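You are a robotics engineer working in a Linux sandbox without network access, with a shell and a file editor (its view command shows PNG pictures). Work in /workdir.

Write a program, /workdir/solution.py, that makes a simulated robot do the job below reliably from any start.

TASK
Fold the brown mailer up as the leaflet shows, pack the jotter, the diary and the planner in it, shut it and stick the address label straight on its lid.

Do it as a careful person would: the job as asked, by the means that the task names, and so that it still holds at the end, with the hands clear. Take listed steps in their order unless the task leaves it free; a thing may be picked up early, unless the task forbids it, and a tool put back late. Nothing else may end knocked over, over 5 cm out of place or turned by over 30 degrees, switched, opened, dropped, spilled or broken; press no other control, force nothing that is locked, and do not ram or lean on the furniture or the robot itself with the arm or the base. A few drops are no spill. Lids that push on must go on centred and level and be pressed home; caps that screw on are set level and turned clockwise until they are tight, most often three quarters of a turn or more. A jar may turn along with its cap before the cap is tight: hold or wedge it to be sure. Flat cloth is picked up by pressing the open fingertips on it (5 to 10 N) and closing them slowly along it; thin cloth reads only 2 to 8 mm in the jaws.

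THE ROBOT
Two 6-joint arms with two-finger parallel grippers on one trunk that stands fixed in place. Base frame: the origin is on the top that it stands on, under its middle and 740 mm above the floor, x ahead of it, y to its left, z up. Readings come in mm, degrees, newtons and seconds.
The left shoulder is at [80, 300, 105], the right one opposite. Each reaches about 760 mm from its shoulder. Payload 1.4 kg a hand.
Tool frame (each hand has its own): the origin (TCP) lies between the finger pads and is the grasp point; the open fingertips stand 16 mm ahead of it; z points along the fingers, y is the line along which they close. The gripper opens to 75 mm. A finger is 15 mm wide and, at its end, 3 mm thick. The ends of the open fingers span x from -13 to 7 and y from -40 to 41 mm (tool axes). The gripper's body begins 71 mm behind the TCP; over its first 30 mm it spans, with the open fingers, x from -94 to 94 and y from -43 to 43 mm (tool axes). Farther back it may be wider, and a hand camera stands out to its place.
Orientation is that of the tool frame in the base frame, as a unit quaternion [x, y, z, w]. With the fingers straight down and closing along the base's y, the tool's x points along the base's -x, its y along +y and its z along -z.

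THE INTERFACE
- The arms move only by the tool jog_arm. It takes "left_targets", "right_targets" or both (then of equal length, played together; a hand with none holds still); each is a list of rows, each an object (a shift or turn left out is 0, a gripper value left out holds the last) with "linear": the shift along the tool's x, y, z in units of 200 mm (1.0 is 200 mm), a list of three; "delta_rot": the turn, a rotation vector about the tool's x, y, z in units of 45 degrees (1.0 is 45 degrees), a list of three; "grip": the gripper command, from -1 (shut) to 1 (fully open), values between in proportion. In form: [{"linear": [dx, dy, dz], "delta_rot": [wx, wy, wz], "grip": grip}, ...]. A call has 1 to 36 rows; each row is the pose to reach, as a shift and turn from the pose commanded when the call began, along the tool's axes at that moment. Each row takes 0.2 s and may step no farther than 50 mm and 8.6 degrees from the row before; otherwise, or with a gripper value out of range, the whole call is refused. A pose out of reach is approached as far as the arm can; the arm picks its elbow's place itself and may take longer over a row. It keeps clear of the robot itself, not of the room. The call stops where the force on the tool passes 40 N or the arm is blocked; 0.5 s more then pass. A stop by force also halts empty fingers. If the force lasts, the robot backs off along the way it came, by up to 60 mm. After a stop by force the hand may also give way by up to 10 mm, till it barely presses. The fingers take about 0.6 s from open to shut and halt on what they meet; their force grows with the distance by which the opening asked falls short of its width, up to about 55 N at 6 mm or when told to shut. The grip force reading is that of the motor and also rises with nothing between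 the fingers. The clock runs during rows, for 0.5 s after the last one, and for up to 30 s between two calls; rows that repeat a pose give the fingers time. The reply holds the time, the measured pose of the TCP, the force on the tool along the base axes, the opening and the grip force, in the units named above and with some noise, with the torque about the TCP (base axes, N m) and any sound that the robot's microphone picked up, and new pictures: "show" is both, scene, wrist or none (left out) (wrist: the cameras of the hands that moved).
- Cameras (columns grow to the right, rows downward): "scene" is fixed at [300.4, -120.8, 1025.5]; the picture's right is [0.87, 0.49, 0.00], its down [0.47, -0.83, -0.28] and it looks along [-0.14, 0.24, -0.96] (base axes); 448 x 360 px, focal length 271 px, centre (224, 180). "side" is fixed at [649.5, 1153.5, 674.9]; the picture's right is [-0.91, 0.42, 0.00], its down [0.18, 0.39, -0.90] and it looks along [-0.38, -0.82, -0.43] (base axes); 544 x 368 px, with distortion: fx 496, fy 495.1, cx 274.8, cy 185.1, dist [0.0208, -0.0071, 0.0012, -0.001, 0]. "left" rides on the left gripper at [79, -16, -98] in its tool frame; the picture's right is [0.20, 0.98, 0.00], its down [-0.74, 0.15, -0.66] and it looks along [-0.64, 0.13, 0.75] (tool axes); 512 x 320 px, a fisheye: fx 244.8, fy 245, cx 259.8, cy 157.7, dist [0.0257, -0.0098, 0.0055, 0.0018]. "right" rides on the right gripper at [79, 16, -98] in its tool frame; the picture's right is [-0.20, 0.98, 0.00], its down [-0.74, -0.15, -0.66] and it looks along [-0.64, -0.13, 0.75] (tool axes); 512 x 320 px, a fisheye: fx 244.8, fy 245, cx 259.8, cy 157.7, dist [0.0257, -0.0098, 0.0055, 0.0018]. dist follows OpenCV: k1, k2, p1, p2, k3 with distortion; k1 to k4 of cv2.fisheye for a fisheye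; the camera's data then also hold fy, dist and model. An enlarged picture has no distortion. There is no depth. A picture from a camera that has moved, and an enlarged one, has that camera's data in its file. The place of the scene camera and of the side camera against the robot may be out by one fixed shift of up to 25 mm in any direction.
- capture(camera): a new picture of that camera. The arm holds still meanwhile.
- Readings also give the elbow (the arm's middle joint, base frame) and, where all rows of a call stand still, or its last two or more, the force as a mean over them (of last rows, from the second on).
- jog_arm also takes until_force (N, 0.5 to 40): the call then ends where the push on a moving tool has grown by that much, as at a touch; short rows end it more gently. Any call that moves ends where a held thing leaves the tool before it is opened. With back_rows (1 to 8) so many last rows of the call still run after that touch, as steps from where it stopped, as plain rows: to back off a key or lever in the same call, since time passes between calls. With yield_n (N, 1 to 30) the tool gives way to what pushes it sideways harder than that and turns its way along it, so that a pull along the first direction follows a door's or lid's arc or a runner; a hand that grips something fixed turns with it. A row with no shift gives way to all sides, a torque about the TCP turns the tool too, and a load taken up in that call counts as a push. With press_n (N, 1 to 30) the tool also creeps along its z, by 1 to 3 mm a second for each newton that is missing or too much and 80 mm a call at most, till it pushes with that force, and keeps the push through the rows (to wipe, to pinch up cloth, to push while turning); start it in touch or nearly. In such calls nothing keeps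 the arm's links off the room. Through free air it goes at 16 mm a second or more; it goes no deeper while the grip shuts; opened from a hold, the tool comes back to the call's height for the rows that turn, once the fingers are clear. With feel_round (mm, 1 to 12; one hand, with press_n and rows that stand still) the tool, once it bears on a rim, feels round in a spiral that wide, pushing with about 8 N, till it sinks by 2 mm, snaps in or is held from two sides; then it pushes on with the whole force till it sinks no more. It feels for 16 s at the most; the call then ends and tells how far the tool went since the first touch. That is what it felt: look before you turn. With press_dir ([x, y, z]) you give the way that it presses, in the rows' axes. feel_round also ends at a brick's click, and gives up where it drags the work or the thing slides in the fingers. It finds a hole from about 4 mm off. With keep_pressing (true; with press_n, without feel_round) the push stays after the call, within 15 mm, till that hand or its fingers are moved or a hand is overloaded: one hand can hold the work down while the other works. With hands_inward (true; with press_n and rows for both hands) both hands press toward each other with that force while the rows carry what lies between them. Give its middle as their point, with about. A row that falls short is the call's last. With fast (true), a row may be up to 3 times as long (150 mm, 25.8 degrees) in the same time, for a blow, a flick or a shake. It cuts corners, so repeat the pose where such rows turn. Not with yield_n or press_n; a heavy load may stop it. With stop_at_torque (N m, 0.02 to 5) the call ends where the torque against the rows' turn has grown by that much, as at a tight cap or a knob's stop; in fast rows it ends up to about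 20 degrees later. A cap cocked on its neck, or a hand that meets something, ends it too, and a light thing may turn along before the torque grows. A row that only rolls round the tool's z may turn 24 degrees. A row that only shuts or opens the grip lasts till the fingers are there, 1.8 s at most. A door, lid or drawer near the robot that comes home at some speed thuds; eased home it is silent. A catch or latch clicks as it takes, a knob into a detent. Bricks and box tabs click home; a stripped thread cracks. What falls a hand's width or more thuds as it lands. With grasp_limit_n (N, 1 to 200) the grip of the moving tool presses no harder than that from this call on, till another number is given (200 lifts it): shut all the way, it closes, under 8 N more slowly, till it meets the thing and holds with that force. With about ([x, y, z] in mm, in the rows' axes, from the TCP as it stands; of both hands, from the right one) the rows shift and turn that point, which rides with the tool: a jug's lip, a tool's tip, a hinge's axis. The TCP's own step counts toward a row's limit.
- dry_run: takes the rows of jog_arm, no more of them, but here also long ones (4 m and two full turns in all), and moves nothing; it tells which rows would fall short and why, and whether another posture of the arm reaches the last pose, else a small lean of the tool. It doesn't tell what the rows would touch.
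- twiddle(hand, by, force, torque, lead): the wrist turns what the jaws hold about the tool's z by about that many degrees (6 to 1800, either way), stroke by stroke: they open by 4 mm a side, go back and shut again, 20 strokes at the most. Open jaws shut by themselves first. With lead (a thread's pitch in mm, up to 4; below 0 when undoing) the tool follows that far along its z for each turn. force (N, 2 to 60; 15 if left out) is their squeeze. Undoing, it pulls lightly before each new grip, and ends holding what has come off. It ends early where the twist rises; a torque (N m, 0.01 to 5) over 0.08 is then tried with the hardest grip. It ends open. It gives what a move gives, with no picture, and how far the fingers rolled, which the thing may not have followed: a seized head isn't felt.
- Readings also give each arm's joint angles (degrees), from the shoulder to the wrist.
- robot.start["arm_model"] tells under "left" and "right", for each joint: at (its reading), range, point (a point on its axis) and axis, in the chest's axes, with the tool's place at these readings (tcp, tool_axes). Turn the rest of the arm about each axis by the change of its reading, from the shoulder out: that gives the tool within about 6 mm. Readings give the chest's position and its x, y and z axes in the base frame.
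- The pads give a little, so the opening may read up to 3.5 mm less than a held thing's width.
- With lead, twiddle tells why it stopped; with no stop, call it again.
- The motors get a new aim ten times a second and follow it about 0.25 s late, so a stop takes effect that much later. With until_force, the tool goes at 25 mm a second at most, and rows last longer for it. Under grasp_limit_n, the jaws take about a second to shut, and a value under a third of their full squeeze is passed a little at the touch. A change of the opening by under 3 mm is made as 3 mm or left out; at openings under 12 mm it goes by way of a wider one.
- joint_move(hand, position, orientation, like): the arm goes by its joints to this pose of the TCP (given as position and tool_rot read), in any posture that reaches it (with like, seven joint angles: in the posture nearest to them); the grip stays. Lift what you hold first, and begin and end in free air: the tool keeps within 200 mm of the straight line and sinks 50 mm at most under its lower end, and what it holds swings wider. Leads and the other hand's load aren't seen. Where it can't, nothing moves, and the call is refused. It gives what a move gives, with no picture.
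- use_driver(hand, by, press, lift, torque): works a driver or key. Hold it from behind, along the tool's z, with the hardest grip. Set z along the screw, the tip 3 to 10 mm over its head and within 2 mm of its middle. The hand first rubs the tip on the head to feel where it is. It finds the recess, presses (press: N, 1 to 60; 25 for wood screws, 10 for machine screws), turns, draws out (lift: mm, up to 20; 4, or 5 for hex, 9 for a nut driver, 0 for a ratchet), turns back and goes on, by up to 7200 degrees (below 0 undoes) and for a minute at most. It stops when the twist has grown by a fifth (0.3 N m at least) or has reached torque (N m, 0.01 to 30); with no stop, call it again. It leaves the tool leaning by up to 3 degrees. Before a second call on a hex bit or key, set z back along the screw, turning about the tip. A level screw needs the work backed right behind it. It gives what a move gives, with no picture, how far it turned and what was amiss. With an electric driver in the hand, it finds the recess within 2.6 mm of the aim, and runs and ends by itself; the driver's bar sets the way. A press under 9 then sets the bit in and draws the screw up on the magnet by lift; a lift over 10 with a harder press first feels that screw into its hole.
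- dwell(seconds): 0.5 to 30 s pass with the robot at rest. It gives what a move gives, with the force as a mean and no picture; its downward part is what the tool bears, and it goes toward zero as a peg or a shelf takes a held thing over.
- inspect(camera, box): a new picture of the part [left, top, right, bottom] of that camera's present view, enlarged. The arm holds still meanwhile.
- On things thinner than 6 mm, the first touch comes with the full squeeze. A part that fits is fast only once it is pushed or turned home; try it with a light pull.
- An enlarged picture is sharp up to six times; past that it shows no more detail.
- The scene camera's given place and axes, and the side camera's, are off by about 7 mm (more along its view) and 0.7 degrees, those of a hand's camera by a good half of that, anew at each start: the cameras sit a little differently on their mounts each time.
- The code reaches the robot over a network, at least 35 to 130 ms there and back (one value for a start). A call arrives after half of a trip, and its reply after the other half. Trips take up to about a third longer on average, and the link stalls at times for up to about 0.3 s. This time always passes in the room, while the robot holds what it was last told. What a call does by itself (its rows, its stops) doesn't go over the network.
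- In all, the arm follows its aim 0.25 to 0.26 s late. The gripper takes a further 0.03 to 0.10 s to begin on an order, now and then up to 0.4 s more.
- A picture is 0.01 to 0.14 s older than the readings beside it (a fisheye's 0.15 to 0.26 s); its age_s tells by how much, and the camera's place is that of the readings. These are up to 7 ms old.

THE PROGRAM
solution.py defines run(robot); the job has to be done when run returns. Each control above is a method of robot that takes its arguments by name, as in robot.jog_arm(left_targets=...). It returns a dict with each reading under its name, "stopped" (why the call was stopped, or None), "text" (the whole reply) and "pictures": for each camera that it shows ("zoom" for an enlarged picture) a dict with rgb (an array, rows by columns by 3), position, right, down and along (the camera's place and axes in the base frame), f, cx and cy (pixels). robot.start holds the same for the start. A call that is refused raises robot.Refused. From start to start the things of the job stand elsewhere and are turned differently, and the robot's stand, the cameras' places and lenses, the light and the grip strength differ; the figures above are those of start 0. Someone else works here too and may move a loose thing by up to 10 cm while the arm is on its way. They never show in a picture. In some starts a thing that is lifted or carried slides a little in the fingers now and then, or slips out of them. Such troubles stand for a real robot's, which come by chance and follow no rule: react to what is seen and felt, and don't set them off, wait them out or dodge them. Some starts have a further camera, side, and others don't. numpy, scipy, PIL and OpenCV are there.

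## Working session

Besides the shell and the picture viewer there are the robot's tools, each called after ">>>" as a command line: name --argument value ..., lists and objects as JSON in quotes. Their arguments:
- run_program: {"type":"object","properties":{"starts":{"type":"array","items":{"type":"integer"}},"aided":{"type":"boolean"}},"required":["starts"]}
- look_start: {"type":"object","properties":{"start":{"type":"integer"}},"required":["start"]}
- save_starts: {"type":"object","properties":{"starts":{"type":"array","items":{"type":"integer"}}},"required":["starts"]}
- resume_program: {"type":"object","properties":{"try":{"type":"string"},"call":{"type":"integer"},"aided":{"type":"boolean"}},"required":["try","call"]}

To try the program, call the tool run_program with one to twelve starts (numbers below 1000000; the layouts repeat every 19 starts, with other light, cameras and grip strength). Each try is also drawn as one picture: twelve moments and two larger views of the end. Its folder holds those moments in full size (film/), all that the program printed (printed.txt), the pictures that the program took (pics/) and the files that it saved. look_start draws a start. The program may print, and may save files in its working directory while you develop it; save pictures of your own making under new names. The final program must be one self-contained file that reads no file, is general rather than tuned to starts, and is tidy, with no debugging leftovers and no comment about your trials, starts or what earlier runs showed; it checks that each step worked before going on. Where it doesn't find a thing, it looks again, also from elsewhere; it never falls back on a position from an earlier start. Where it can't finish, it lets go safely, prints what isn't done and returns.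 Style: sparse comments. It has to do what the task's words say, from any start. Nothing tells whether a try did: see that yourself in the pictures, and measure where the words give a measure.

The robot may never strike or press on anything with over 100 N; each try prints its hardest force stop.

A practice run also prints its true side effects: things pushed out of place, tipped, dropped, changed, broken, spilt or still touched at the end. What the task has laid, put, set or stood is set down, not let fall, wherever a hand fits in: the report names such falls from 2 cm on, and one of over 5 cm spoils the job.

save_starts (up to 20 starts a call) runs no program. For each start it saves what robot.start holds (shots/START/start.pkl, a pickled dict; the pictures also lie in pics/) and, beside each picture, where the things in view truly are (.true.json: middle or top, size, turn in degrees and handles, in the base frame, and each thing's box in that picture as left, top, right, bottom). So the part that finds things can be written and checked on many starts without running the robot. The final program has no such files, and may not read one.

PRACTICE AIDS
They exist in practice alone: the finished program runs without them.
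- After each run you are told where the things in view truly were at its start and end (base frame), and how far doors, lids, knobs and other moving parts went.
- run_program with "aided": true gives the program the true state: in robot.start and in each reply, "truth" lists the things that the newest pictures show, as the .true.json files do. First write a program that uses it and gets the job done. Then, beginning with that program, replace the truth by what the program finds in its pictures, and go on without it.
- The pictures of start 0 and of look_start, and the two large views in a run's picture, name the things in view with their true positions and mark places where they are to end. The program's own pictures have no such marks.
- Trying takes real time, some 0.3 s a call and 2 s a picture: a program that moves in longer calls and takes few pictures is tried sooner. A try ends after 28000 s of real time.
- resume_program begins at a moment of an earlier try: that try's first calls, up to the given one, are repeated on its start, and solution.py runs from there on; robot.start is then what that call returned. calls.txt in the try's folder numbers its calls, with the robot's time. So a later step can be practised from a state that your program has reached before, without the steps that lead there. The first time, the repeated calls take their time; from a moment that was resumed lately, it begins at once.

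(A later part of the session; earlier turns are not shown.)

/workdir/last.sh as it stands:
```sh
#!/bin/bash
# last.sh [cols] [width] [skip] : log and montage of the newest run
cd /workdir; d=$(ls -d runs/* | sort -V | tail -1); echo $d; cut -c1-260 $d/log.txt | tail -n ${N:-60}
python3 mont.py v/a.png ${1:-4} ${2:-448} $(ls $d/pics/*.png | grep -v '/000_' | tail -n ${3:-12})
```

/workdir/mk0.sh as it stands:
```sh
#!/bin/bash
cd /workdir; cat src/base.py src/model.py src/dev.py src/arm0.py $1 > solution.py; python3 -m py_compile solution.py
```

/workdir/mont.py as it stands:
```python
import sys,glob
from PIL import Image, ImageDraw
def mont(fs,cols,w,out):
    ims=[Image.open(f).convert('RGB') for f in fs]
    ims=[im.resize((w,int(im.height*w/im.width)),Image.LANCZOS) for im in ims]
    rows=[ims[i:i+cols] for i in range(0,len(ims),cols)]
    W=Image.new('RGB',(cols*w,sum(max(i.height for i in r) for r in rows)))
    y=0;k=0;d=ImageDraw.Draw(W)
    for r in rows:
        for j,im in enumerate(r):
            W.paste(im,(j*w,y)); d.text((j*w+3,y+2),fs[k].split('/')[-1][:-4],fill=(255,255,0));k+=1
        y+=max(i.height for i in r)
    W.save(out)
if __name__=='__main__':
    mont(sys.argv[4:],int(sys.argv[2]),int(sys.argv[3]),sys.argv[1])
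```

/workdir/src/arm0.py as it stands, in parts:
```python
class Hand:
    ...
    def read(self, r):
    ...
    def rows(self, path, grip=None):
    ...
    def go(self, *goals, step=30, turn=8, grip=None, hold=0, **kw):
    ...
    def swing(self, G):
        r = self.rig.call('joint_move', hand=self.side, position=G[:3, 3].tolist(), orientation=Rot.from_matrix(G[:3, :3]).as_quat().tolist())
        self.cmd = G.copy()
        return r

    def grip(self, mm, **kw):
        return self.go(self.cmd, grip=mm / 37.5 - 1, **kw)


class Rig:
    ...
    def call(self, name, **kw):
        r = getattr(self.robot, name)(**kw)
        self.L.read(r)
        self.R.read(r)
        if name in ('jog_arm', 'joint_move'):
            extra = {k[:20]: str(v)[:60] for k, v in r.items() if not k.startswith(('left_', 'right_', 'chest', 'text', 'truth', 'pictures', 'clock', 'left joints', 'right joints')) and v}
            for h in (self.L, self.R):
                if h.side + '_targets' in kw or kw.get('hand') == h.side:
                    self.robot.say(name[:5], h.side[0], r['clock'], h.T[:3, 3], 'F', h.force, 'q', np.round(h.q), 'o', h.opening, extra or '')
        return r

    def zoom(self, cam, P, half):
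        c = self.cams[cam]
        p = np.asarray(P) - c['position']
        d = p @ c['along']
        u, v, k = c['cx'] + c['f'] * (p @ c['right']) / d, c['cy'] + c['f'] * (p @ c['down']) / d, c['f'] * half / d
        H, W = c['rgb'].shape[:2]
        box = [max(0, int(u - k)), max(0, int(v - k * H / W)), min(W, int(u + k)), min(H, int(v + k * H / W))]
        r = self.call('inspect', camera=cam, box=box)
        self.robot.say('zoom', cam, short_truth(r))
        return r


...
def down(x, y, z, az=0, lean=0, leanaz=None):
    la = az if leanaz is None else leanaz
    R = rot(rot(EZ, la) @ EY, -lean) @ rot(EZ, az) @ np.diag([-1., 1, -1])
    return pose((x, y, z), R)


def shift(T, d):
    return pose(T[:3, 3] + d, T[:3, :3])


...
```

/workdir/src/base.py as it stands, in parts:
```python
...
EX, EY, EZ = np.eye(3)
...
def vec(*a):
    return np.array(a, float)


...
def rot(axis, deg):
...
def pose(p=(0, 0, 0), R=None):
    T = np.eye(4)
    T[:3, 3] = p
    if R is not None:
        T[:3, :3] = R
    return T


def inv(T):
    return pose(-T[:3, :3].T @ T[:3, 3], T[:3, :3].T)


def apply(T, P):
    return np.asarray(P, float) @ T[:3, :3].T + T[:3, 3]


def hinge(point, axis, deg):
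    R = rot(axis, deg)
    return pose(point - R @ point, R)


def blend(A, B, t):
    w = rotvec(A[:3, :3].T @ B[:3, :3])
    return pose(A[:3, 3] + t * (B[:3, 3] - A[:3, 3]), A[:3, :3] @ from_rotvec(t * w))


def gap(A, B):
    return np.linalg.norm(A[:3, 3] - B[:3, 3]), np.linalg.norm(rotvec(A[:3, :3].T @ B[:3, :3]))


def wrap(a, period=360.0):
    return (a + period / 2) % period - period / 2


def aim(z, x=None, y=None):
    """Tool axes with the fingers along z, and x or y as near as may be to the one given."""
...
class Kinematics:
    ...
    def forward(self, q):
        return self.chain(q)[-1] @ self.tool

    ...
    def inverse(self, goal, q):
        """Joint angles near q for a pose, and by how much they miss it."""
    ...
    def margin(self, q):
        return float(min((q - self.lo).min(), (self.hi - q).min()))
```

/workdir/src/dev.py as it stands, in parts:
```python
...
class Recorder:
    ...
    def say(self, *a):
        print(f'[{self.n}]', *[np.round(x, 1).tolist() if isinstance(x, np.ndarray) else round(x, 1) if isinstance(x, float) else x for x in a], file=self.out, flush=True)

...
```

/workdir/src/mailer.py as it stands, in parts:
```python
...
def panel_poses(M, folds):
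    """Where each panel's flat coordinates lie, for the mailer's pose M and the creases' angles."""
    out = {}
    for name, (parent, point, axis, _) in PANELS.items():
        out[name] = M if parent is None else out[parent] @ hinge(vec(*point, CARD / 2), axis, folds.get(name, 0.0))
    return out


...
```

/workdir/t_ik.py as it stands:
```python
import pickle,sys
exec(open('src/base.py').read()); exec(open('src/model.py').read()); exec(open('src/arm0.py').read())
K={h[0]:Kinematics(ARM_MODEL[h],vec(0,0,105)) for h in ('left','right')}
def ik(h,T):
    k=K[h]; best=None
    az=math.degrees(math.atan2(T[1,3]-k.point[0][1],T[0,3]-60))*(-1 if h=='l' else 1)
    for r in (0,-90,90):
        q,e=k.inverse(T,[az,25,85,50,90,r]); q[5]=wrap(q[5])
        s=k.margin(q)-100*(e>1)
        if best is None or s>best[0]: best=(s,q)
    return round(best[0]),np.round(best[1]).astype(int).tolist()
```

```bash
cd /workdir
python3 - <<'E'
import re
s=open('src/arm0.py').read()
if 'def both' not in s:
    s=s.replace("    def zoom(self, cam, P, half):",'''    def both(self, GL, GR, step=20, turn=8, hold=0, **kw):
        n = max(1, *[math.ceil(v) for h, G in ((self.L, GL), (self.R, GR)) for v in (gap(h.cmd, G)[0] / step, gap(h.cmd, G)[1] / turn)])
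        paths = [[blend(h.cmd, G, (i + 1) / n) for i in range(n)] + [G] * hold for h, G in ((self.L, GL), (self.R, GR))]
        r = self.call('jog_arm', left_targets=self.L.rows(paths[0]), right_targets=self.R.rows(paths[1]), **kw)
        for h, G in ((self.L, GL), (self.R, GR)):
            h.cmd = h.T.copy() if r['stopped'] else G
        return r

    def zoom(self, cam, P, half):''')
    s=s.replace("'F', h.force,","'F', h.force, 'M', np.array(r[h.side + '_torque']) * 100,")
    open('src/arm0.py','w').write(s)
E
python3 -i t_ik.py <<'E' 2>&1 | tr -d '>'
M=pose((297,202,0),rot(EZ,4))
for az in (-105,-115,-125,-135):
  G=M@pose((108,70,1.5),aim(rot(EZ,az)@EX,y=-EZ))
  print(az,[ik('l',M@hinge(vec(59,0,1.5),-EY,a)@inv(M)@G) for a in (0,30,60,90,120,140)])

print(ik('r',down(260,110,20,60)), ik('l',down(260,280,20,0)))
E
```

```text
  ... ... ... -105 [(-52, [-18, 88, 42, 140, 29, -90]), (-35, [-19, 68, 63, 123, 28, -105]), (-19, [-20, 48, 86, 107, 27, -122]), (-27, [-24, 32, 107, 92, 25, -145]), (-58, [-29, 25, 126, 83, 22, -176]), (-38, [-34, 28, 134, 79, 20, 156])]
-115 [(-158, [-15, 93, 31, 146, 36, -90]), (-36, [-16, 70, 54, 124, 36, -100]), (-12, [-17, 44, 84, 100, 34, -111]), (-8, [-21, 23, 111, 78, 30, -126]), (-29, [-27, 9, 134, 60, 23, -147]), (-53, [-32, 9, 145, 52, 18, -171])]
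-125 [(-155, [-12, 90, 37, 143, 43, -90]), (-39, [-13, 73, 45, 127, 43, -96]), (-8, [-14, 42, 82, 96, 41, -103]), (6, [-17, 15, 113, 69, 37, -112]), (-6, [-23, -5, 142, 42, 30, -124]), (-16, [-28, -11, 159, 22, 22, -134])]
-135 [(-164, [-9, 97, 21, 152, 50, -90]), (-43, [-9, 77, 34, 131, 50, -93]), (-6, [-10, 40, 80, 94, 48, -97]), (16, [-12, 10, 115, 63, 46, -102]), (11, [-17, -16, 147, 32, 40, -107]), (7, [-21, -27, 168, 5, 33, -110])]
 (6, [64, 60, 38, 82, 90, 4]) (37, [5, -1, 130, 51, 90, 5])
 
```

```bash
cd /workdir && python3 -i t_ik.py <<'E' 2>&1 | tr -d '>'
for yc in (110,200):
 M=pose((297,yc,0),rot(EZ,0))
 for az in (90,100,110,120):
  G=M@pose((108,-80,1.5),aim(rot(EZ,az)@EX,y=EZ))
  print(yc,az,[ik('r',M@hinge(vec(59,0,1.5),-EY,a)@inv(M)@G) for a in (0,30,60,90,120)])

E
```

```text
 ... ... ... ... ... 110 90 [(7, [23, 61, 110, -81, 23, 90]), (11, [23, 50, 117, -77, 24, 60]), (11, [26, 40, 126, -77, 26, 30]), (8, [29, 33, 137, -80, 29, 0]), (-2, [33, 33, 147, -90, 33, -30])]
110 100 [(11, [23, 64, 101, -75, 13, 90]), (14, [23, 47, 109, -47, 16, 42]), (21, [26, 33, 120, -40, 23, 9]), (30, [30, 23, 134, -48, 32, -16]), (22, [36, 21, 148, -66, 42, -40])]
110 110 [(1, [23, 67, 92, -69, 3, 90]), (10, [24, 48, 91, 8, 12, 5]), (22, [27, 32, 107, -2, 24, -13]), (36, [33, 18, 127, -21, 38, -28]), (29, [40, 13, 146, -47, 53, -45])]
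110 120 [(-8, [24, 71, 81, -62, -6, 90]), (13, [25, 62, 57, 66, 15, -32]), (26, [29, 36, 92, 28, 28, -29]), (43, [35, 17, 119, -1, 45, -35]), (33, [45, 8, 142, -31, 64, -47])]
200 90 [(16, [33, 65, 98, -72, 33, 90]), (19, [34, 55, 104, -69, 34, 60]), (19, [37, 46, 114, -69, 37, 30]), (15, [41, 39, 124, -73, 41, 0]), (8, [45, 38, 133, -80, 45, -30])]
200 100 [(20, [32, 69, 88, -66, 22, 90]), (23, [33, 54, 96, -48, 25, 50]), (31, [36, 41, 107, -42, 33, 17]), (41, [42, 31, 121, -47, 43, -11]), (26, [48, 29, 133, -62, 54, -37])]
200 110 [(10, [32, 73, 76, -59, 12, 90]), (17, [33, 55, 83, -16, 19, 30]), (29, [37, 40, 96, -12, 31, 1]), (45, [43, 28, 114, -24, 47, -20]), (43, [51, 23, 130, -45, 63, -41])]
200 120 [(1, [33, 79, 62, -51, 3, 90]), (14, [34, 64, 55, 35, 16, 1]), (31, [38, 44, 81, 18, 33, -13]), (50, [45, 27, 105, -3, 52, -26]), (49, [55, 20, 126, -29, 73, -42])]
 
```

```bash
cd /workdir && cat > exp/e5.py <<'E'
def main(rig, L, R, say):
    M = pose((257, 202, 0), rot(EZ, 4))
    m = lambda x, y, z: apply(M, (x, y, z))
    G0 = pose((110, -55, 1.5), aim(rot(EZ, 122) @ EX, y=EZ))
    G = lambda a: M @ hinge(vec(59, 0, 1.5), -EY, a) @ G0
    def shot():
        rig.zoom('scene', m(40, 0, 35), 200)
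    R.swing(shift(G(25), (45, 0, 30)))
    R.go(shift(G(25), (45, 0, 0)), G(25), step=10, hold=1)
    shot()
    rig.zoom('side', m(80, 0, 35), 200)
    R.grip(0, hold=3)
    shot()
    rig.call('capture', camera='right')
    a0 = 25
    for a in (45, 70, 95, 120):
        R.go(*[G(b) for b in range(a0 + 5, a + 1, 5)], hold=2)
        shot()
        a0 = a
    R.grip(75, hold=2)
    shot()
    rig.call('dwell', seconds=10)
    shot()
    rig.zoom('side', m(80, 0, 35), 200)
E
./mk0.sh exp/e5.py
```

```text
(no output)
```

>>> run_program --starts '[9]' --aided true

```text
start 9: the program ran to its end; ended at 0 s after 1 calls; force stops 0; side effects: none; picture: runs/012_start9/film.png
truly, at the start (base frame, mm): brown mailer middle [257.0, 202.0, 2.0], turned 94.0 degrees; jotter middle [284.0, -107.0, 8.0], turned 90.0 degrees; brown mailer inside top [253.0, 202.0, 3.0], turned 94.0 degrees; diary middle [173.0, -138.0, 8.0], turned 80.0 degrees; planner middle [7.0, -160.0, 8.0], turned 92.0 degrees; address label middle [253.0, 509.0, 75.0], turned 85.0 degrees; brown mailer right front ear middle [338.0, 330.0, 2.0], turned to -0.0 degrees (shut 90.0, open 0.0); brown mailer front wall middle [348.0, 209.0, 2.0], turned to -0.0 degrees (shut 90.0, open 0.0); brown mailer right outer wall middle [247.0, 333.0, 2.0], turned to -0.0 degrees (shut 90.0, open 0.0); brown mailer right wall top middle [244.0, 369.0, 2.0], turned to 0.0 degrees (shut 90.0, open 0.0); spare roller middle [208.0, -300.0, 17.0], turned 90.0 degrees; brown mailer right inner wall middle [241.0, 404.0, 2.0], turned to 0.0 degrees (shut 90.0, open 0.0); brown mailer left front ear middle [357.0, 89.0, 2.0], turned to -0.0 degrees (shut 90.0, open 0.0); brown mailer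 right back ear middle [158.0, 316.0, 2.0], turned to 0.0 degrees (shut 90.0, open 0.0); brown mailer back wall middle [166.0, 195.0, 2.0], turned to -0.0 degrees (shut 90.0, open 0.0); brown mailer left outer wall middle [267.0, 72.0, 2.0], turned to -0.0 degrees (shut 90.0, open 0.0)
truly, at the end (base frame, mm): brown mailer middle [257.0, 202.0, 2.0], turned 94.0 degrees; jotter middle [284.0, -107.0, 8.0], turned 90.0 degrees; brown mailer inside top [253.0, 202.0, 3.0], turned 94.0 degrees; diary middle [173.0, -138.0, 8.0], turned 80.0 degrees; planner middle [7.0, -160.0, 8.0], turned 92.0 degrees; address label middle [253.0, 509.0, 75.0], turned 85.0 degrees; brown mailer right front ear middle [338.0, 330.0, 2.0], turned to -0.0 degrees (shut 90.0, open 0.0); brown mailer front wall middle [348.0, 209.0, 2.0], turned to -0.0 degrees (shut 90.0, open 0.0); brown mailer right outer wall middle [247.0, 333.0, 2.0], turned to -0.0 degrees (shut 90.0, open 0.0); brown mailer right wall top middle [244.0, 369.0, 2.0], turned to 0.0 degrees (shut 90.0, open 0.0); spare roller middle [208.0, -300.0, 17.0], turned 90.0 degrees; brown mailer right inner wall middle [241.0, 404.0, 2.0], turned to 0.0 degrees (shut 90.0, open 0.0); brown mailer left front ear middle [357.0, 89.0, 2.0], turned to -0.0 degrees (shut 90.0, open 0.0); brown mailer right back ear middle [158.0, 316.0, 2.0], turned to 0.0 degrees (shut 90.0, open 0.0); brown mailer back wall middle [166.0, 195.0, 2.0], turned to -0.0 degrees (shut 90.0, open 0.0); brown mailer left outer wall middle [267.0, 72.0, 2.0], turned to -0.0 degrees (shut 90.0, open 0.0)
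truly, parts that move: brown mailer right front ear turns from 90 (shut) to 0 (open) degrees: -0 at the start, -0 to -0 on the way, -0 at the end; brown mailer front wall turns from 90 (shut) to 0 (open) degrees: -0 at the start, -0 to -0 on the way, -0 at the end; brown mailer right outer wall turns from 90 (shut) to 0 (open) degrees: -0 at the start, -0 to -0 on the way, -0 at the end; brown mailer right wall top turns from 90 (shut) to 0 (open) degrees: 0 at the start, 0 to 0 on the way, 0 at the end; brown mailer right inner wall turns from 90 (shut) to 0 (open) degrees: 0 at the start, 0 to 0 on the way, 0 at the end; brown mailer left front ear turns from 90 (shut) to 0 (open) degrees: -0 at the start, -0 to -0 on the way, -0 at the end; brown mailer right back ear turns from 90 (shut) to 0 (open) degrees: 0 at the start, 0 to 0 on the way, 0 at the end; brown mailer back wall turns from 90 (shut) to 0 (open) degrees: -0 at the start, -0 to -0 on the way, -0 at the end
EXC
```

```bash
cd /workdir && ./last.sh 4 400 12
```

```text
runs/012_start9
[1] ^^^^^^^^^^^^^^^^^^^^^^^^
  File "solution.py", line 217, in swing
    r = self.rig.call('joint_move', hand=self.side, position=G[:3, 3].tolist(), orientation=Rot.from_matrix(G[:3, :3]).as_quat().tolist())
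  File "solution.py", line 231, in call
    r = getattr(self.robot, name)(**kw)
  File "solution.py", line 147, in call
    r = getattr(self.r, name)(**kw)
           ~~~~~~~~~~~~^^
Refused: it found no way there; nothing moved
Traceback (most recent call last):
AttributeError: '_idat' object has no attribute 'fileno'

During handling of the above exception, another exception occurred:

Traceback (most recent call last):
  File "/workdir/mont.py", line 15, in <module>
    mont(sys.argv[4:],int(sys.argv[2]),int(sys.argv[3]),sys.argv[1])
    ~~~~^^^^^^^^^^^^^^^^^^^^^^^^^^^^^^^^^^^^^^^^^^^^^^^^^^^^^^^^^^^^
  File "/workdir/mont.py", line 13, in mont
    W.save(out)
    ~~~~~~^^^^^
ValueError: cannot write empty image
```

View /workdir/v/a.png

```bash
cd /workdir && python3 - <<'E'
s=open('src/arm0.py').read()
s=s.replace("    def grip(self, mm, **kw):",'''    def solve(self, G):
        k, best = self.kin, None
        az = math.degrees(math.atan2(G[1, 3] - k.point[0][1], G[0, 3] - 60)) * (-1 if self.side == 'left' else 1)
        for seed in [self.q] + [[az, 25, 85, p, 90, r] for r in (0, -90, 90) for p in (50, -40)]:
            q, e = k.inverse(G, seed)
            q[5] = wrap(q[5])
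            s = k.margin(q) - 100 * (e > 1)
            if best is None or s > best[0] + 1:
                best = (s, q)
        return best

    def travel(self, G, **kw):
        s, q1 = self.solve(G)
        q0 = self.kin.inverse(self.cmd, self.q)[0]
        n = max(2, math.ceil(np.abs(q1 - q0).max() / 5))
        while True:
            path = [self.kin.forward(q0 + (q1 - q0) * i / n) for i in range(n + 1)]
            if all(gap(a, b)[0] < 40 and gap(a, b)[1] < 8 for a, b in zip(path, path[1:])):
                break
            n += 2
        self.rig.robot.say('travel margin', s, 'minz', min(T[2, 3] for T in path), n)
        return self.go(*path[1:], step=45, turn=8.3, **kw)

    def grip(self, mm, **kw):''')
open('src/arm0.py','w').write(s)
E
sed -i 's/R.swing(shift(G(25), (45, 0, 30)))/R.travel(shift(G(25), (45, 0, 60)))/' exp/e5.py; ./mk0.sh exp/e5.py
```

```text
(no output)
```

>>> run_program --starts '[9]' --aided true

```text
start 9: the program ran to its end; ended at 27 s after 20 calls; force stops 0; side effects: none; picture: runs/013_start9/film.png
truly, at the start (base frame, mm): brown mailer middle [257.0, 202.0, 2.0], turned 94.0 degrees; jotter middle [284.0, -107.0, 8.0], turned 90.0 degrees; brown mailer inside top [253.0, 202.0, 3.0], turned 94.0 degrees; diary middle [173.0, -138.0, 8.0], turned 80.0 degrees; planner middle [7.0, -160.0, 8.0], turned 92.0 degrees; address label middle [253.0, 509.0, 75.0], turned 85.0 degrees; brown mailer right front ear middle [338.0, 330.0, 2.0], turned to -0.0 degrees (shut 90.0, open 0.0); brown mailer front wall middle [348.0, 209.0, 2.0], turned to -0.0 degrees (shut 90.0, open 0.0); brown mailer right outer wall middle [247.0, 333.0, 2.0], turned to -0.0 degrees (shut 90.0, open 0.0); brown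 mailer right wall top middle [244.0, 369.0, 2.0], turned to 0.0 degrees (shut 90.0, open 0.0); spare roller middle [208.0, -300.0, 17.0], turned 90.0 degrees; brown mailer right inner wall middle [241.0, 404.0, 2.0], turned to 0.0 degrees (shut 90.0, open 0.0); brown mailer left front ear middle [357.0, 89.0, 2.0], turned to -0.0 degrees (shut 90.0, open 0.0); brown mailer right back ear middle [158.0, 316.0, 2.0], turned to 0.0 degrees (shut 90.0, open 0.0); brown mailer back wall middle [166.0, 195.0, 2.0], turned to -0.0 degrees (shut 90.0, open 0.0); brown mailer left outer wall middle [267.0, 72.0, 2.0], turned to -0.0 degrees (shut 90.0, open 0.0)
truly, at the end (base frame, mm): brown mailer middle [257.0, 202.0, 2.0], turned 94.0 degrees; jotter middle [284.0, -107.0, 8.0], turned 90.0 degrees; brown mailer inside top [253.0, 202.0, 3.0], turned 94.0 degrees; diary middle [173.0, -138.0, 8.0], turned 80.0 degrees; planner middle [7.0, -160.0, 8.0], turned 92.0 degrees; address label middle [253.0, 509.0, 75.0], turned 85.0 degrees; brown mailer front wall middle [348.0, 209.0, 2.0], turned to -0.0 degrees (shut 90.0, open 0.0); brown mailer left outer wall middle [267.0, 72.0, 2.0], turned to -0.0 degrees (shut 90.0, open 0.0); brown mailer left front ear middle [357.0, 89.0, 2.0], turned to -0.0 degrees (shut 90.0, open 0.0); brown mailer left wall top middle [270.0, 36.0, 2.0], turned to 0.0 degrees (shut 90.0, open 0.0); brown mailer back wall middle [166.0, 195.0, 2.0], turned to -0.0 degrees (shut 90.0, open 0.0); brown mailer left back ear middle [177.0, 74.0, 2.0], turned to 0.0 degrees (shut 90.0, open 0.0); brown mailer right front ear middle [338.0, 330.0, 2.0], turned to -0.0 degrees (shut 90.0, open 0.0); brown mailer left inner wall middle [273.0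, 1.0, 2.0], turned to 0.0 degrees (shut 90.0, open 0.0); brown mailer right outer wall middle [247.0, 333.0, 2.0], turned to -0.0 degrees (shut 90.0, open 0.0); brown mailer right wall top middle [244.0, 369.0, 2.0], turned to 0.0 degrees (shut 90.0, open 0.0)
truly, parts that move: brown mailer right front ear turns from 90 (shut) to 0 (open) degrees: -0 at the start, -0 to -0 on the way, -0 at the end; brown mailer front wall turns from 90 (shut) to 0 (open) degrees: -0 at the start, -0 to -0 on the way, -0 at the end; brown mailer right outer wall turns from 90 (shut) to 0 (open) degrees: -0 at the start, -0 to -0 on the way, -0 at the end; brown mailer right wall top turns from 90 (shut) to 0 (open) degrees: 0 at the start, 0 to 0 on the way, 0 at the end; brown mailer right inner wall turns from 90 (shut) to 0 (open) degrees: 0 at the start, 0 to 0 on the way, 0 at the end; brown mailer left front ear turns from 90 (shut) to 0 (open) degrees: -0 at the start, -0 to -0 on the way, -0 at the end; brown mailer right back ear turns from 90 (shut) to 0 (open) degrees: 0 at the start, 0 to 0 on the way, 0 at the end; brown mailer back wall turns from 90 (shut) to 0 (open) degrees: -0 at the start, -0 to -0 on the way, -0 at the end
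```

```bash
cd /workdir && ./last.sh 4 400 12
```

```text
runs/013_start9
[0] travel margin -88.9 minz 78.6 16
[1] jog_a r 3.8 [386.2, 138.8, 80.2] F [-3.5, -2.7, 1.2] M [-2.0, -9.0, -2.0] q [36.0, 77.0, 19.0, 65.0, 13.0, -2.0] o 75.0 
[2] jog_a r 4.6 [387.1, 138.9, 77.1] F [-2.6, -2.9, 1.5] M [0.0, -3.0, -3.0] q [36.0, 78.0, 18.0, 66.0, 13.0, -2.0] o 75.0 {'right hand out of re': "row 1 (row 1: the arm can't take that pose from this posture"}
[3] zoom scene M[257, 202, 2] yaw94 tilt0
[4] zoom side M[257, 202, 2] yaw94 tilt0
[5] jog_a r 6.5 [387.0, 138.9, 77.3] F [0.3, 0.6, -0.2] M [2.0, 4.0, -3.0] q [36.0, 77.0, 18.0, 66.0, 13.0, -2.0] o 0.0 
[6] zoom scene M[257, 202, 2] yaw94 tilt0
[8] jog_a r 8.5 [354.4, 152.0, 37.3] F [4.0, 2.4, -0.5] M [3.0, 3.0, 2.0] q [41.0, 56.0, 62.0, 33.0, 25.0, -8.0] o 0.0 
[9] zoom scene M[257, 202, 2] yaw94 tilt0
[10] jog_a r 10.6 [337.2, 152.6, 48.3] F [3.8, 3.2, -0.3] M [-6.0, 4.0, -2.0] q [46.0, 39.0, 85.0, 15.0, 41.0, -18.0] o 0.0 
[11] zoom scene M[257, 202, 2] yaw94 tilt0
[12] jog_a r 12.6 [313.9, 150.2, 50.2] F [2.6, 2.9, -0.6] M [1.0, 2.0, 3.0] q [53.0, 26.0, 106.0, -4.0, 58.0, -28.0] o 0.0 
[13] zoom scene M[257, 202, 2] yaw94 tilt0
[14] jog_a r 14.6 [292.8, 149.0, 43.5] F [1.9, 2.7, -1.3] M [-1.0, 3.0, 1.0] q [61.0, 21.0, 123.0, -26.0, 76.0, -41.0] o 0.0 
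[15] zoom scene M[257, 202, 2] yaw94 tilt0
[16] jog_a r 16.2 [293.2, 149.1, 44.9] F [0.2, 0.0, -0.8] M [0.0, 3.0, 0.0] q [61.0, 21.0, 123.0, -26.0, 76.0, -42.0] o 74.5 
[17] zoom scene M[257, 202, 2] yaw94 tilt0
[19] zoom scene M[257, 202, 2] yaw94 tilt0
[20] zoom side M[257, 202, 2] yaw94 tilt0
```

View /workdir/v/a.png

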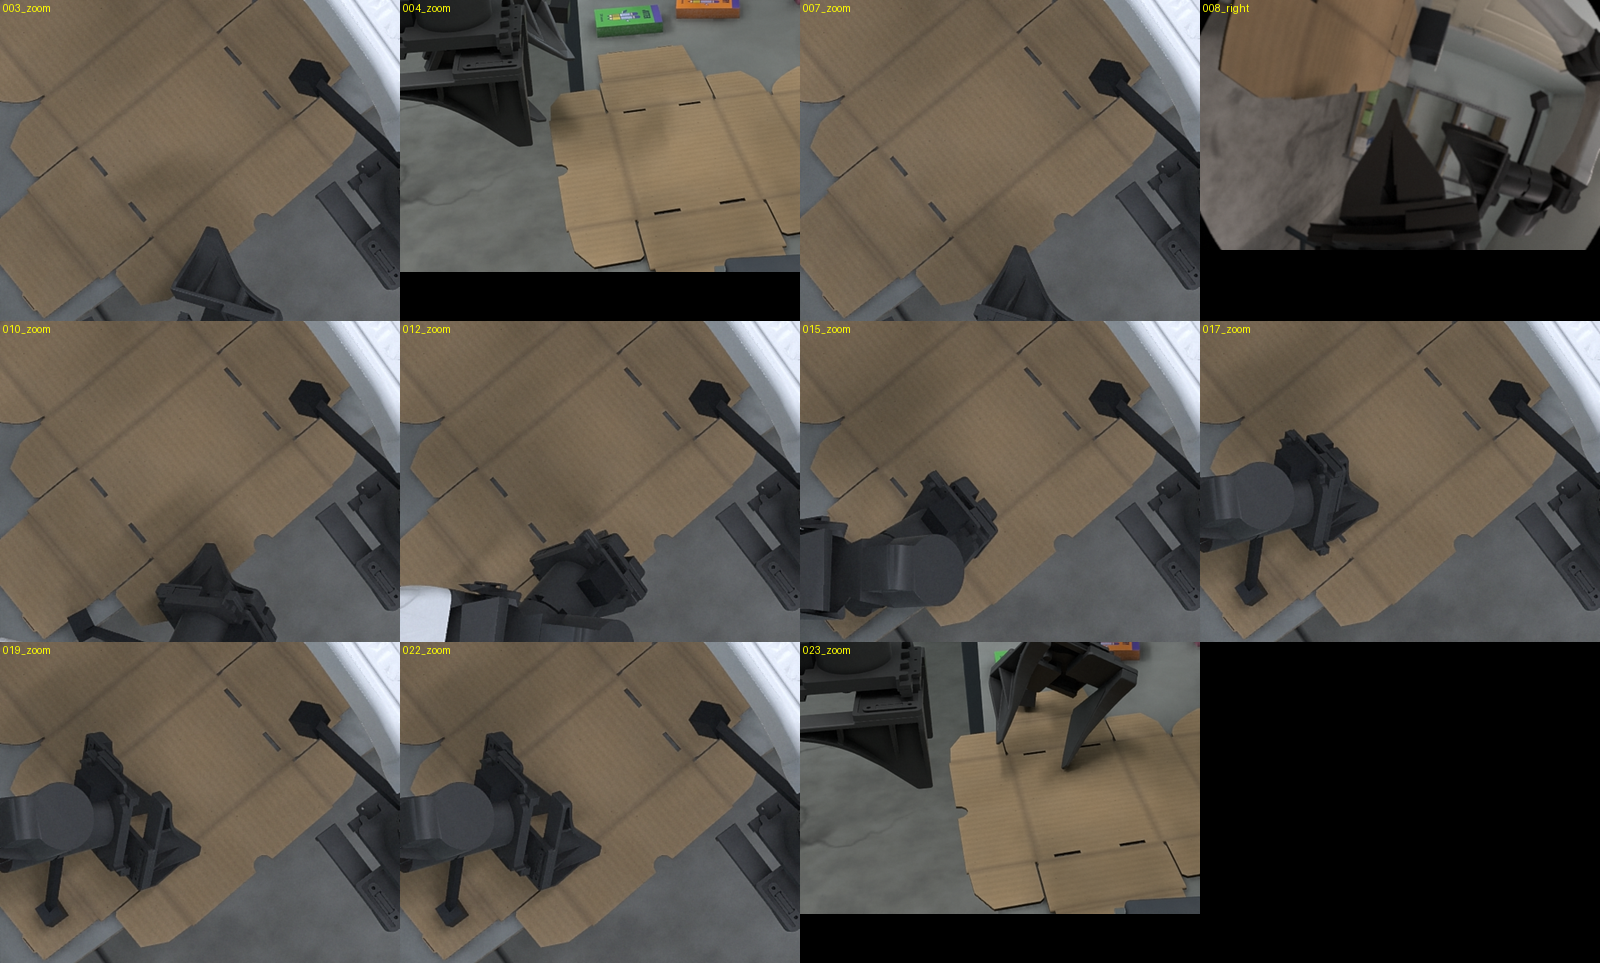

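```bash
cd /workdir && python3 -i t_ik.py <<'E' 2>&1 | tr -d '>'
M = pose((257, 202, 0), rot(EZ, 4))
for az in (105,112,120):
  G0 = pose((112, -70, 1.5), aim(rot(EZ, az) @ EX, y=EZ))
  G = lambda a: M @ hinge(vec(59, 0, 1.5), -EY, a) @ G0
  print(az, [ik('r',g) for g in (G(20),G(20)@pose((-30,0,-30)),shift(G(20)@pose((-30,0,-30)),(0,0,60)),G(50),G(120))])

E
```

```text
  ... ... ... ... 105 [(17, [36, 58, 89, -42, 19, 56]), (13, [32, 59, 82, -31, 15, 51]), (13, [32, 52, 81, -23, 15, 51]), (26, [39, 43, 99, -27, 28, 18]), (35, [54, 24, 134, -53, 59, -39])]
112 [(12, [37, 60, 78, -16, 14, 40]), (9, [33, 64, 64, 4, 11, 30]), (9, [33, 58, 61, 13, 11, 30]), (25, [40, 44, 89, -4, 27, 5]), (44, [57, 21, 131, -41, 66, -41])]
120 [(9, [37, 70, 49, 36, 11, 7]), (-92, [34, 75, 35, 53, 10, -1]), (-92, [34, 69, 35, 58, 10, 1]), (25, [40, 49, 73, 24, 27, -9]), (48, [59, 19, 127, -29, 73, -42])]
 
```

```bash
cd /workdir && python3 - <<'E'
s=open('exp/e5.py').read()
s=s.replace("pose((110, -55, 1.5), aim(rot(EZ, 122)","pose((112, -72, 1.5), aim(rot(EZ, 116)")
s=s.replace("R.travel(shift(G(25), (45, 0, 60)))","P = G(20) @ pose((-35, 0, -10))\n    R.travel(shift(P, (0, 0, 70)))")
s=s.replace("R.go(shift(G(25), (45, 0, 0)), G(25), step=10, hold=1)","R.go(P, G(20), step=10, hold=1)").replace("a0 = 25","a0 = 20")
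open('exp/e5.py','w').write(s)
E
./mk0.sh exp/e5.py
```

```text
(no output)
```

>>> run_program --starts '[9]' --aided true

```text
start 9: the program ran to its end; ended at 30 s after 20 calls; force stops 0; side effects: order front is still touched; order left inner is still touched; picture: runs/014_start9/film.png
truly, at the start (base frame, mm): brown mailer middle [257.0, 202.0, 2.0], turned 94.0 degrees; jotter middle [284.0, -107.0, 8.0], turned 90.0 degrees; brown mailer inside top [253.0, 202.0, 3.0], turned 94.0 degrees; diary middle [173.0, -138.0, 8.0], turned 80.0 degrees; planner middle [7.0, -160.0, 8.0], turned 92.0 degrees; address label middle [253.0, 509.0, 75.0], turned 85.0 degrees; brown mailer right front ear middle [338.0, 330.0, 2.0], turned to -0.0 degrees (shut 90.0, open 0.0); brown mailer front wall middle [348.0, 209.0, 2.0], turned to -0.0 degrees (shut 90.0, open 0.0); brown mailer right outer wall middle [247.0, 333.0, 2.0], turned to -0.0 degrees (shut 90.0, open 0.0); brown mailer right wall top middle [244.0, 369.0, 2.0], turned to 0.0 degrees (shut 90.0, open 0.0); spare roller middle [208.0, -300.0, 17.0], turned 90.0 degrees; brown mailer right inner wall middle [241.0, 404.0, 2.0], turned to 0.0 degrees (shut 90.0, open 0.0); brown mailer left front ear middle [357.0, 89.0, 2.0], turned to -0.0 degrees (shut 90.0, open 0.0); brown mailer right back ear middle [158.0, 316.0, 2.0], turned to 0.0 degrees (shut 90.0, open 0.0); brown mailer back wall middle [166.0, 195.0, 2.0], turned to -0.0 degrees (shut 90.0, open 0.0); brown mailer left outer wall middle [267.0, 72.0, 2.0], turned to -0.0 degrees (shut 90.0, open 0.0)
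truly, at the end (base frame, mm): brown mailer middle [246.0, 204.0, 2.0], turned 95.0 degrees; jotter middle [284.0, -107.0, 8.0], turned 90.0 degrees; brown mailer inside top [242.0, 204.0, 3.0], turned 95.0 degrees; diary middle [173.0, -138.0, 8.0], turned 80.0 degrees; planner middle [7.0, -160.0, 8.0], turned 92.0 degrees; address label middle [253.0, 509.0, 75.0], turned 85.0 degrees; brown mailer left front ear middle [326.0, 89.0, 31.0], turned to -0.0 degrees (shut 90.0, open 0.0); brown mailer front wall middle [316.0, 210.0, 32.0], turned to 69.5 degrees (shut 90.0, open 0.0); brown mailer left outer wall middle [257.0, 74.0, 2.0], turned to 0.0 degrees (shut 90.0, open 0.0); brown mailer left wall top middle [260.0, 38.0, 2.0], turned to -0.0 degrees (shut 90.0, open 0.0); brown mailer right front ear middle [305.0, 331.0, 31.0], turned to -0.0 degrees (shut 90.0, open 0.0); brown mailer left inner wall middle [263.0, 3.0, 2.0], turned to 0.0 degrees (shut 90.0, open 0.0); brown mailer left back ear middle [166.0, 76.0, 2.0], turned to 0.3 degrees (shut 90.0, open 0.0); brown mailer back wall middle [154.0, 196.0, 2.0], turned to -0.0 degrees (shut 90.0, open 0.0); brown mailer right outer wall middle [235.0, 335.0, 2.0], turned to 0.0 degrees (shut 90.0, open 0.0); brown mailer right wall top middle [231.0, 370.0, 2.0], turned to -0.0 degrees (shut 90.0, open 0.0)
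truly, parts that move: brown mailer right front ear turns from 90 (shut) to 0 (open) degrees: -0 at the start, -0 to -0 on the way, -0 at the end; brown mailer front wall turns from 90 (shut) to 0 (open) degrees: -0 at the start, -0 to 120.1 on the way, 69.5 at the end; brown mailer right outer wall turns from 90 (shut) to 0 (open) degrees: -0 at the start, -0 to 0.3 on the way, 0 at the end; brown mailer right wall top turns from 90 (shut) to 0 (open) degrees: 0 at the start, 0 to 0 on the way, -0 at the end; brown mailer right inner wall turns from 90 (shut) to 0 (open) degrees: 0 at the start, 0 to 0 on the way, 0 at the end; brown mailer left front ear turns from 90 (shut) to 0 (open) degrees: -0 at the start, -0 to -0 on the way, -0 at the end; brown mailer right back ear turns from 90 (shut) to 0 (open) degrees: 0 at the start, 0 to 0 on the way, 0 at the end; brown mailer back wall turns from 90 (shut) to 0 (open) degrees: -0 at the start, -0.2 to -0 on the way, -0 at the end
```

```bash
cd /workdir && ./last.sh 4 400 12
```

```text
runs/014_start9
[0] travel margin 8.9 minz 97.1 16
[1] jog_a r 3.8 [403.6, 147.1, 104.5] F [-3.2, -0.8, 0.2] M [-5.0, -6.0, -5.0] q [35.0, 68.0, 36.0, 39.0, 11.0, 19.0] o 75.0 
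[2] jog_a r 6.8 [370.3, 137.3, 19.7] F [7.2, 3.2, -3.1] M [1.0, 1.0, 0.0] q [37.0, 63.0, 68.0, 7.0, 12.0, 24.0] o 75.0 
[3] zoom scene M[257, 202, 2] yaw94 tilt0
[4] zoom side M[257, 202, 2] yaw94 tilt0
[5] jog_a r 8.6 [367.1, 135.7, 27.0] F [-0.1, -0.0, 1.8] M [32.0, 34.0, -9.0] q [36.0, 63.0, 68.0, 7.0, 9.0, 26.0] o 2.8 
[6] zoom scene M[253, 202, 2] yaw94 tilt0 FW=17
[8] jog_a r 10.7 [354.2, 135.5, 47.6] F [4.0, 2.3, 2.1] M [18.0, 37.0, 2.0] q [39.0, 49.0, 78.0, 12.0, 21.0, 2.0] o 2.5 
[9] zoom scene M[252, 201, 2] yaw94 tilt0 FW=42
[10] jog_a r 12.8 [334.0, 137.0, 60.0] F [3.0, -0.6, 5.2] M [-8.0, 37.0, 7.0] q [43.0, 34.0, 96.0, 2.0, 35.0, -12.0] o 2.5 
[11] zoom scene M[252, 202, 2] yaw94 tilt0 FW=67
[12] jog_a r 14.8 [310.8, 137.6, 63.0] F [-0.3, -0.9, 6.5] M [-26.0, 22.0, -11.0] q [50.0, 23.0, 114.0, -16.0, 51.0, -25.0] o 2.5 
[13] zoom scene M[252, 204, 2] yaw94 tilt0 FW=93
[14] jog_a r 16.8 [293.2, 137.4, 56.3] F [-0.5, 2.5, 5.5] M [-97.0, 33.0, -15.0] q [58.0, 19.0, 130.0, -37.0, 69.0, -41.0] o 2.5 
[15] zoom scene M[259, 205, 2] yaw93 tilt0 FW=120 LOW=-1
[16] jog_a r 19.2 [293.2, 139.0, 59.9] F [-0.1, -0.0, 0.6] M [5.0, -5.0, -1.0] q [58.0, 19.0, 130.0, -37.0, 69.0, -41.0] o 74.5 
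[17] zoom scene M[246, 204, 2] yaw95 tilt0 FW=70
[19] zoom scene M[246, 204, 2] yaw95 tilt0 FW=70
[20] zoom side M[246, 204, 2] yaw95 tilt0 FW=70
```

View /workdir/v/a.png

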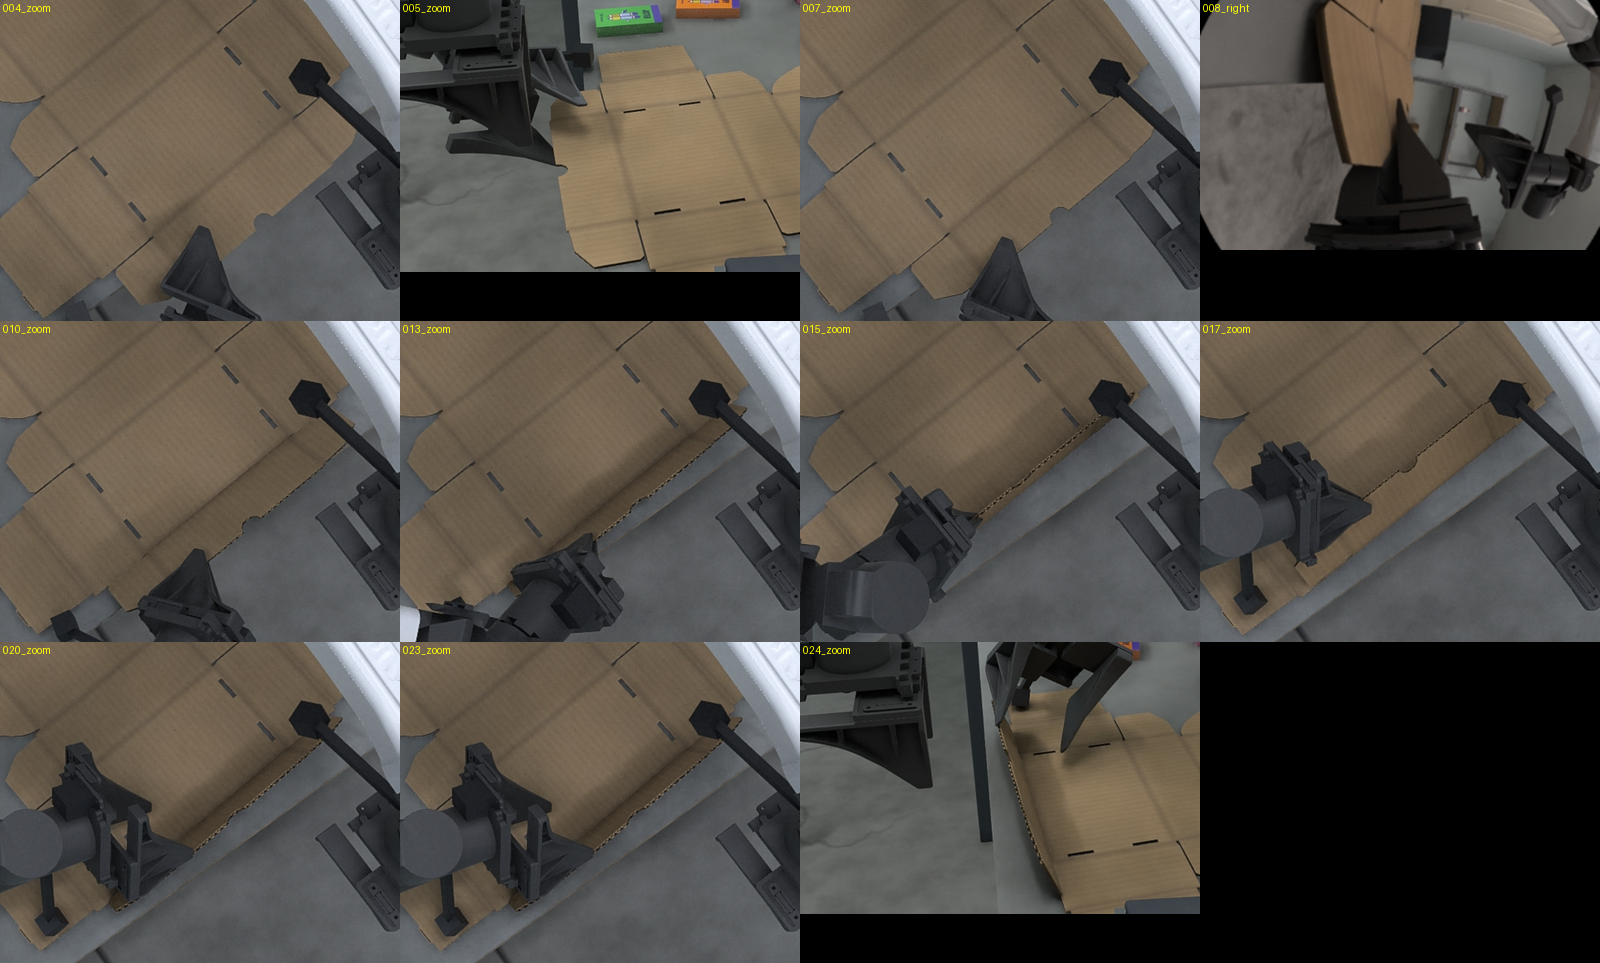

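```bash
cd /workdir && cat >> src/arm0.py <<'E'


TRUE_NAMES = {'front wall': 'front', 'back wall': 'back', 'lid': 'lid', 'tuck': 'tuck', 'lid tuck': 'tuck', 'tuck flap': 'tuck'}
for _w, _s in (('right', '+'), ('left', '-')):
    for _a, _b in (('front ear', 'front ear'), ('back ear', 'back ear'), ('outer wall', 'outer'), ('wall top', 'top'), ('inner wall', 'inner'), ('lid wing', 'wing')):
        TRUE_NAMES[f'{_w} {_a}'] = _b + _s


class State:
    def __init__(self, rig, M=None):
        self.rig, self.M, self.folds = rig, pose((240, 150, 0)) if M is None else M, {}

    def sense(self, cam='scene', half=260, at=(-30, 0, 40)):
        r = self.rig.zoom(cam, apply(self.M, at), half)
        for t in r['truth']:
            n = t['name']
            if n == 'brown mailer':
                self.M = pose((t['centre'][0], t['centre'][1], 0), rot(EZ, wrap(t['yaw'] - 90, 180)))
            elif n.startswith('brown mailer') and 'now' in t:
                k = TRUE_NAMES.get(n[13:])
                if k is None:
                    self.rig.robot.say('unknown part', n)
                self.folds[k] = t['now']
        return self

    def at(self, panel, **change):
        return panel_poses(self.M, {**self.folds, **change})[panel]
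E
sed -i 's#src/model.py src/dev.py#src/model.py src/mailer.py src/camera.py src/dev.py#' mk0.sh
sed -i "s#exec(open('src/model.py').read());#exec(open('src/model.py').read()); exec(open('src/mailer.py').read());#" t_ik.py
python3 -i t_ik.py <<'E' 2>&1 | tr -d '>'
M = pose((250, 202, 0), rot(EZ, 4))
for az in (150,170):
 for s in (1,-1):
  G0 = pose((108, -60, 1.5), aim(rot(EZ, az) @ EX, y=s*EZ))
  G = lambda a: M @ hinge(vec(59, 0, 1.5), -EY, a) @ G0
  print(az, s, [ik('r',G(a)) for a in (50,60,90,120,150)])

E
cat runs/014_start9/calls.txt | tail -6
```

```text
  ... ... ... ... ... 150 1 [(-96, [46, 66, 35, 84, 42, -38]), (-90, [48, 63, 35, 78, 49, -36]), (41, [57, 41, 67, 47, 73, -33]), (74, [69, 27, 99, 14, 101, -37]), (51, [80, 31, 118, -27, 127, -53])]
150 -1 [(-16, [42, 66, 40, 86, 43, 134]), (-19, [44, 53, 59, 68, 49, 137]), (-23, [51, 30, 95, 32, 70, 141]), (-19, [61, 20, 119, -1, 95, 137]), (-3, [70, 27, 136, -43, 119, 121])]
170 1 [(-110, [50, 67, 35, 98, 55, -46]), (-104, [52, 64, 35, 92, 61, -41]), (-90, [61, 58, 35, 78, 85, -32]), (42, [73, 42, 70, 46, 113, -29]), (35, [82, 41, 94, 10, 143, -36])]
170 -1 [(-111, [45, 65, 38, 99, 56, 129]), (-114, [47, 64, 35, 96, 62, 132]), (-24, [55, 41, 68, 63, 84, 142]), (-28, [67, 26, 100, 30, 111, 146]), (-20, [77, 28, 120, -8, 140, 138])]
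 
15 16.9 s inspect
16 19.2 s jog_arm
17 19.3 s inspect
18 29.9 s dwell
19 29.9 s inspect
20 30.0 s inspect
```

```bash
cd /workdir && cat > exp/e6.py <<'E'
def main(rig, L, R, say):
    S = State(rig, pose((246, 204, 0), rot(EZ, 5)))
    R.go(R.cmd @ pose((0, 0, -70)))
    R.travel(down(330, -150, 120, 30))
    S.sense()
    G0 = pose((104, 40, 1.5), aim(rot(EZ, 180) @ EX, y=EZ))
    G = lambda a: S.at('front', front=a) @ G0
    say([L.solve(G(a)) for a in (60, 90, 150)])
    for a, t in ((110, 0), (120, 0), (120, 20), (135, 0), (150, 0), (150, 20)):
        a0 = max(65, S.folds['front'])
        L.travel(shift(G(a0), (0, 0, 50)))
        L.go(G(a0))
        L.grip(0, hold=3)
        L.go(*[G(b) for b in np.arange(a0, a + 1, 5)], G(a), hold=2)
        if t:
            rig.call('dwell', seconds=t)
        M = S.M
        S.sense()
        S.M = M
        L.go(*[G(b) for b in np.arange(a, a - 45, -5)], hold=1)
        L.grip(75, hold=1)
        L.go(shift(L.cmd, (0, 0, 60)))
        S.sense()
    rig.call('dwell', seconds=30)
    S.sense()
E
./mk0.sh exp/e6.py
```

```text
(no output)
```

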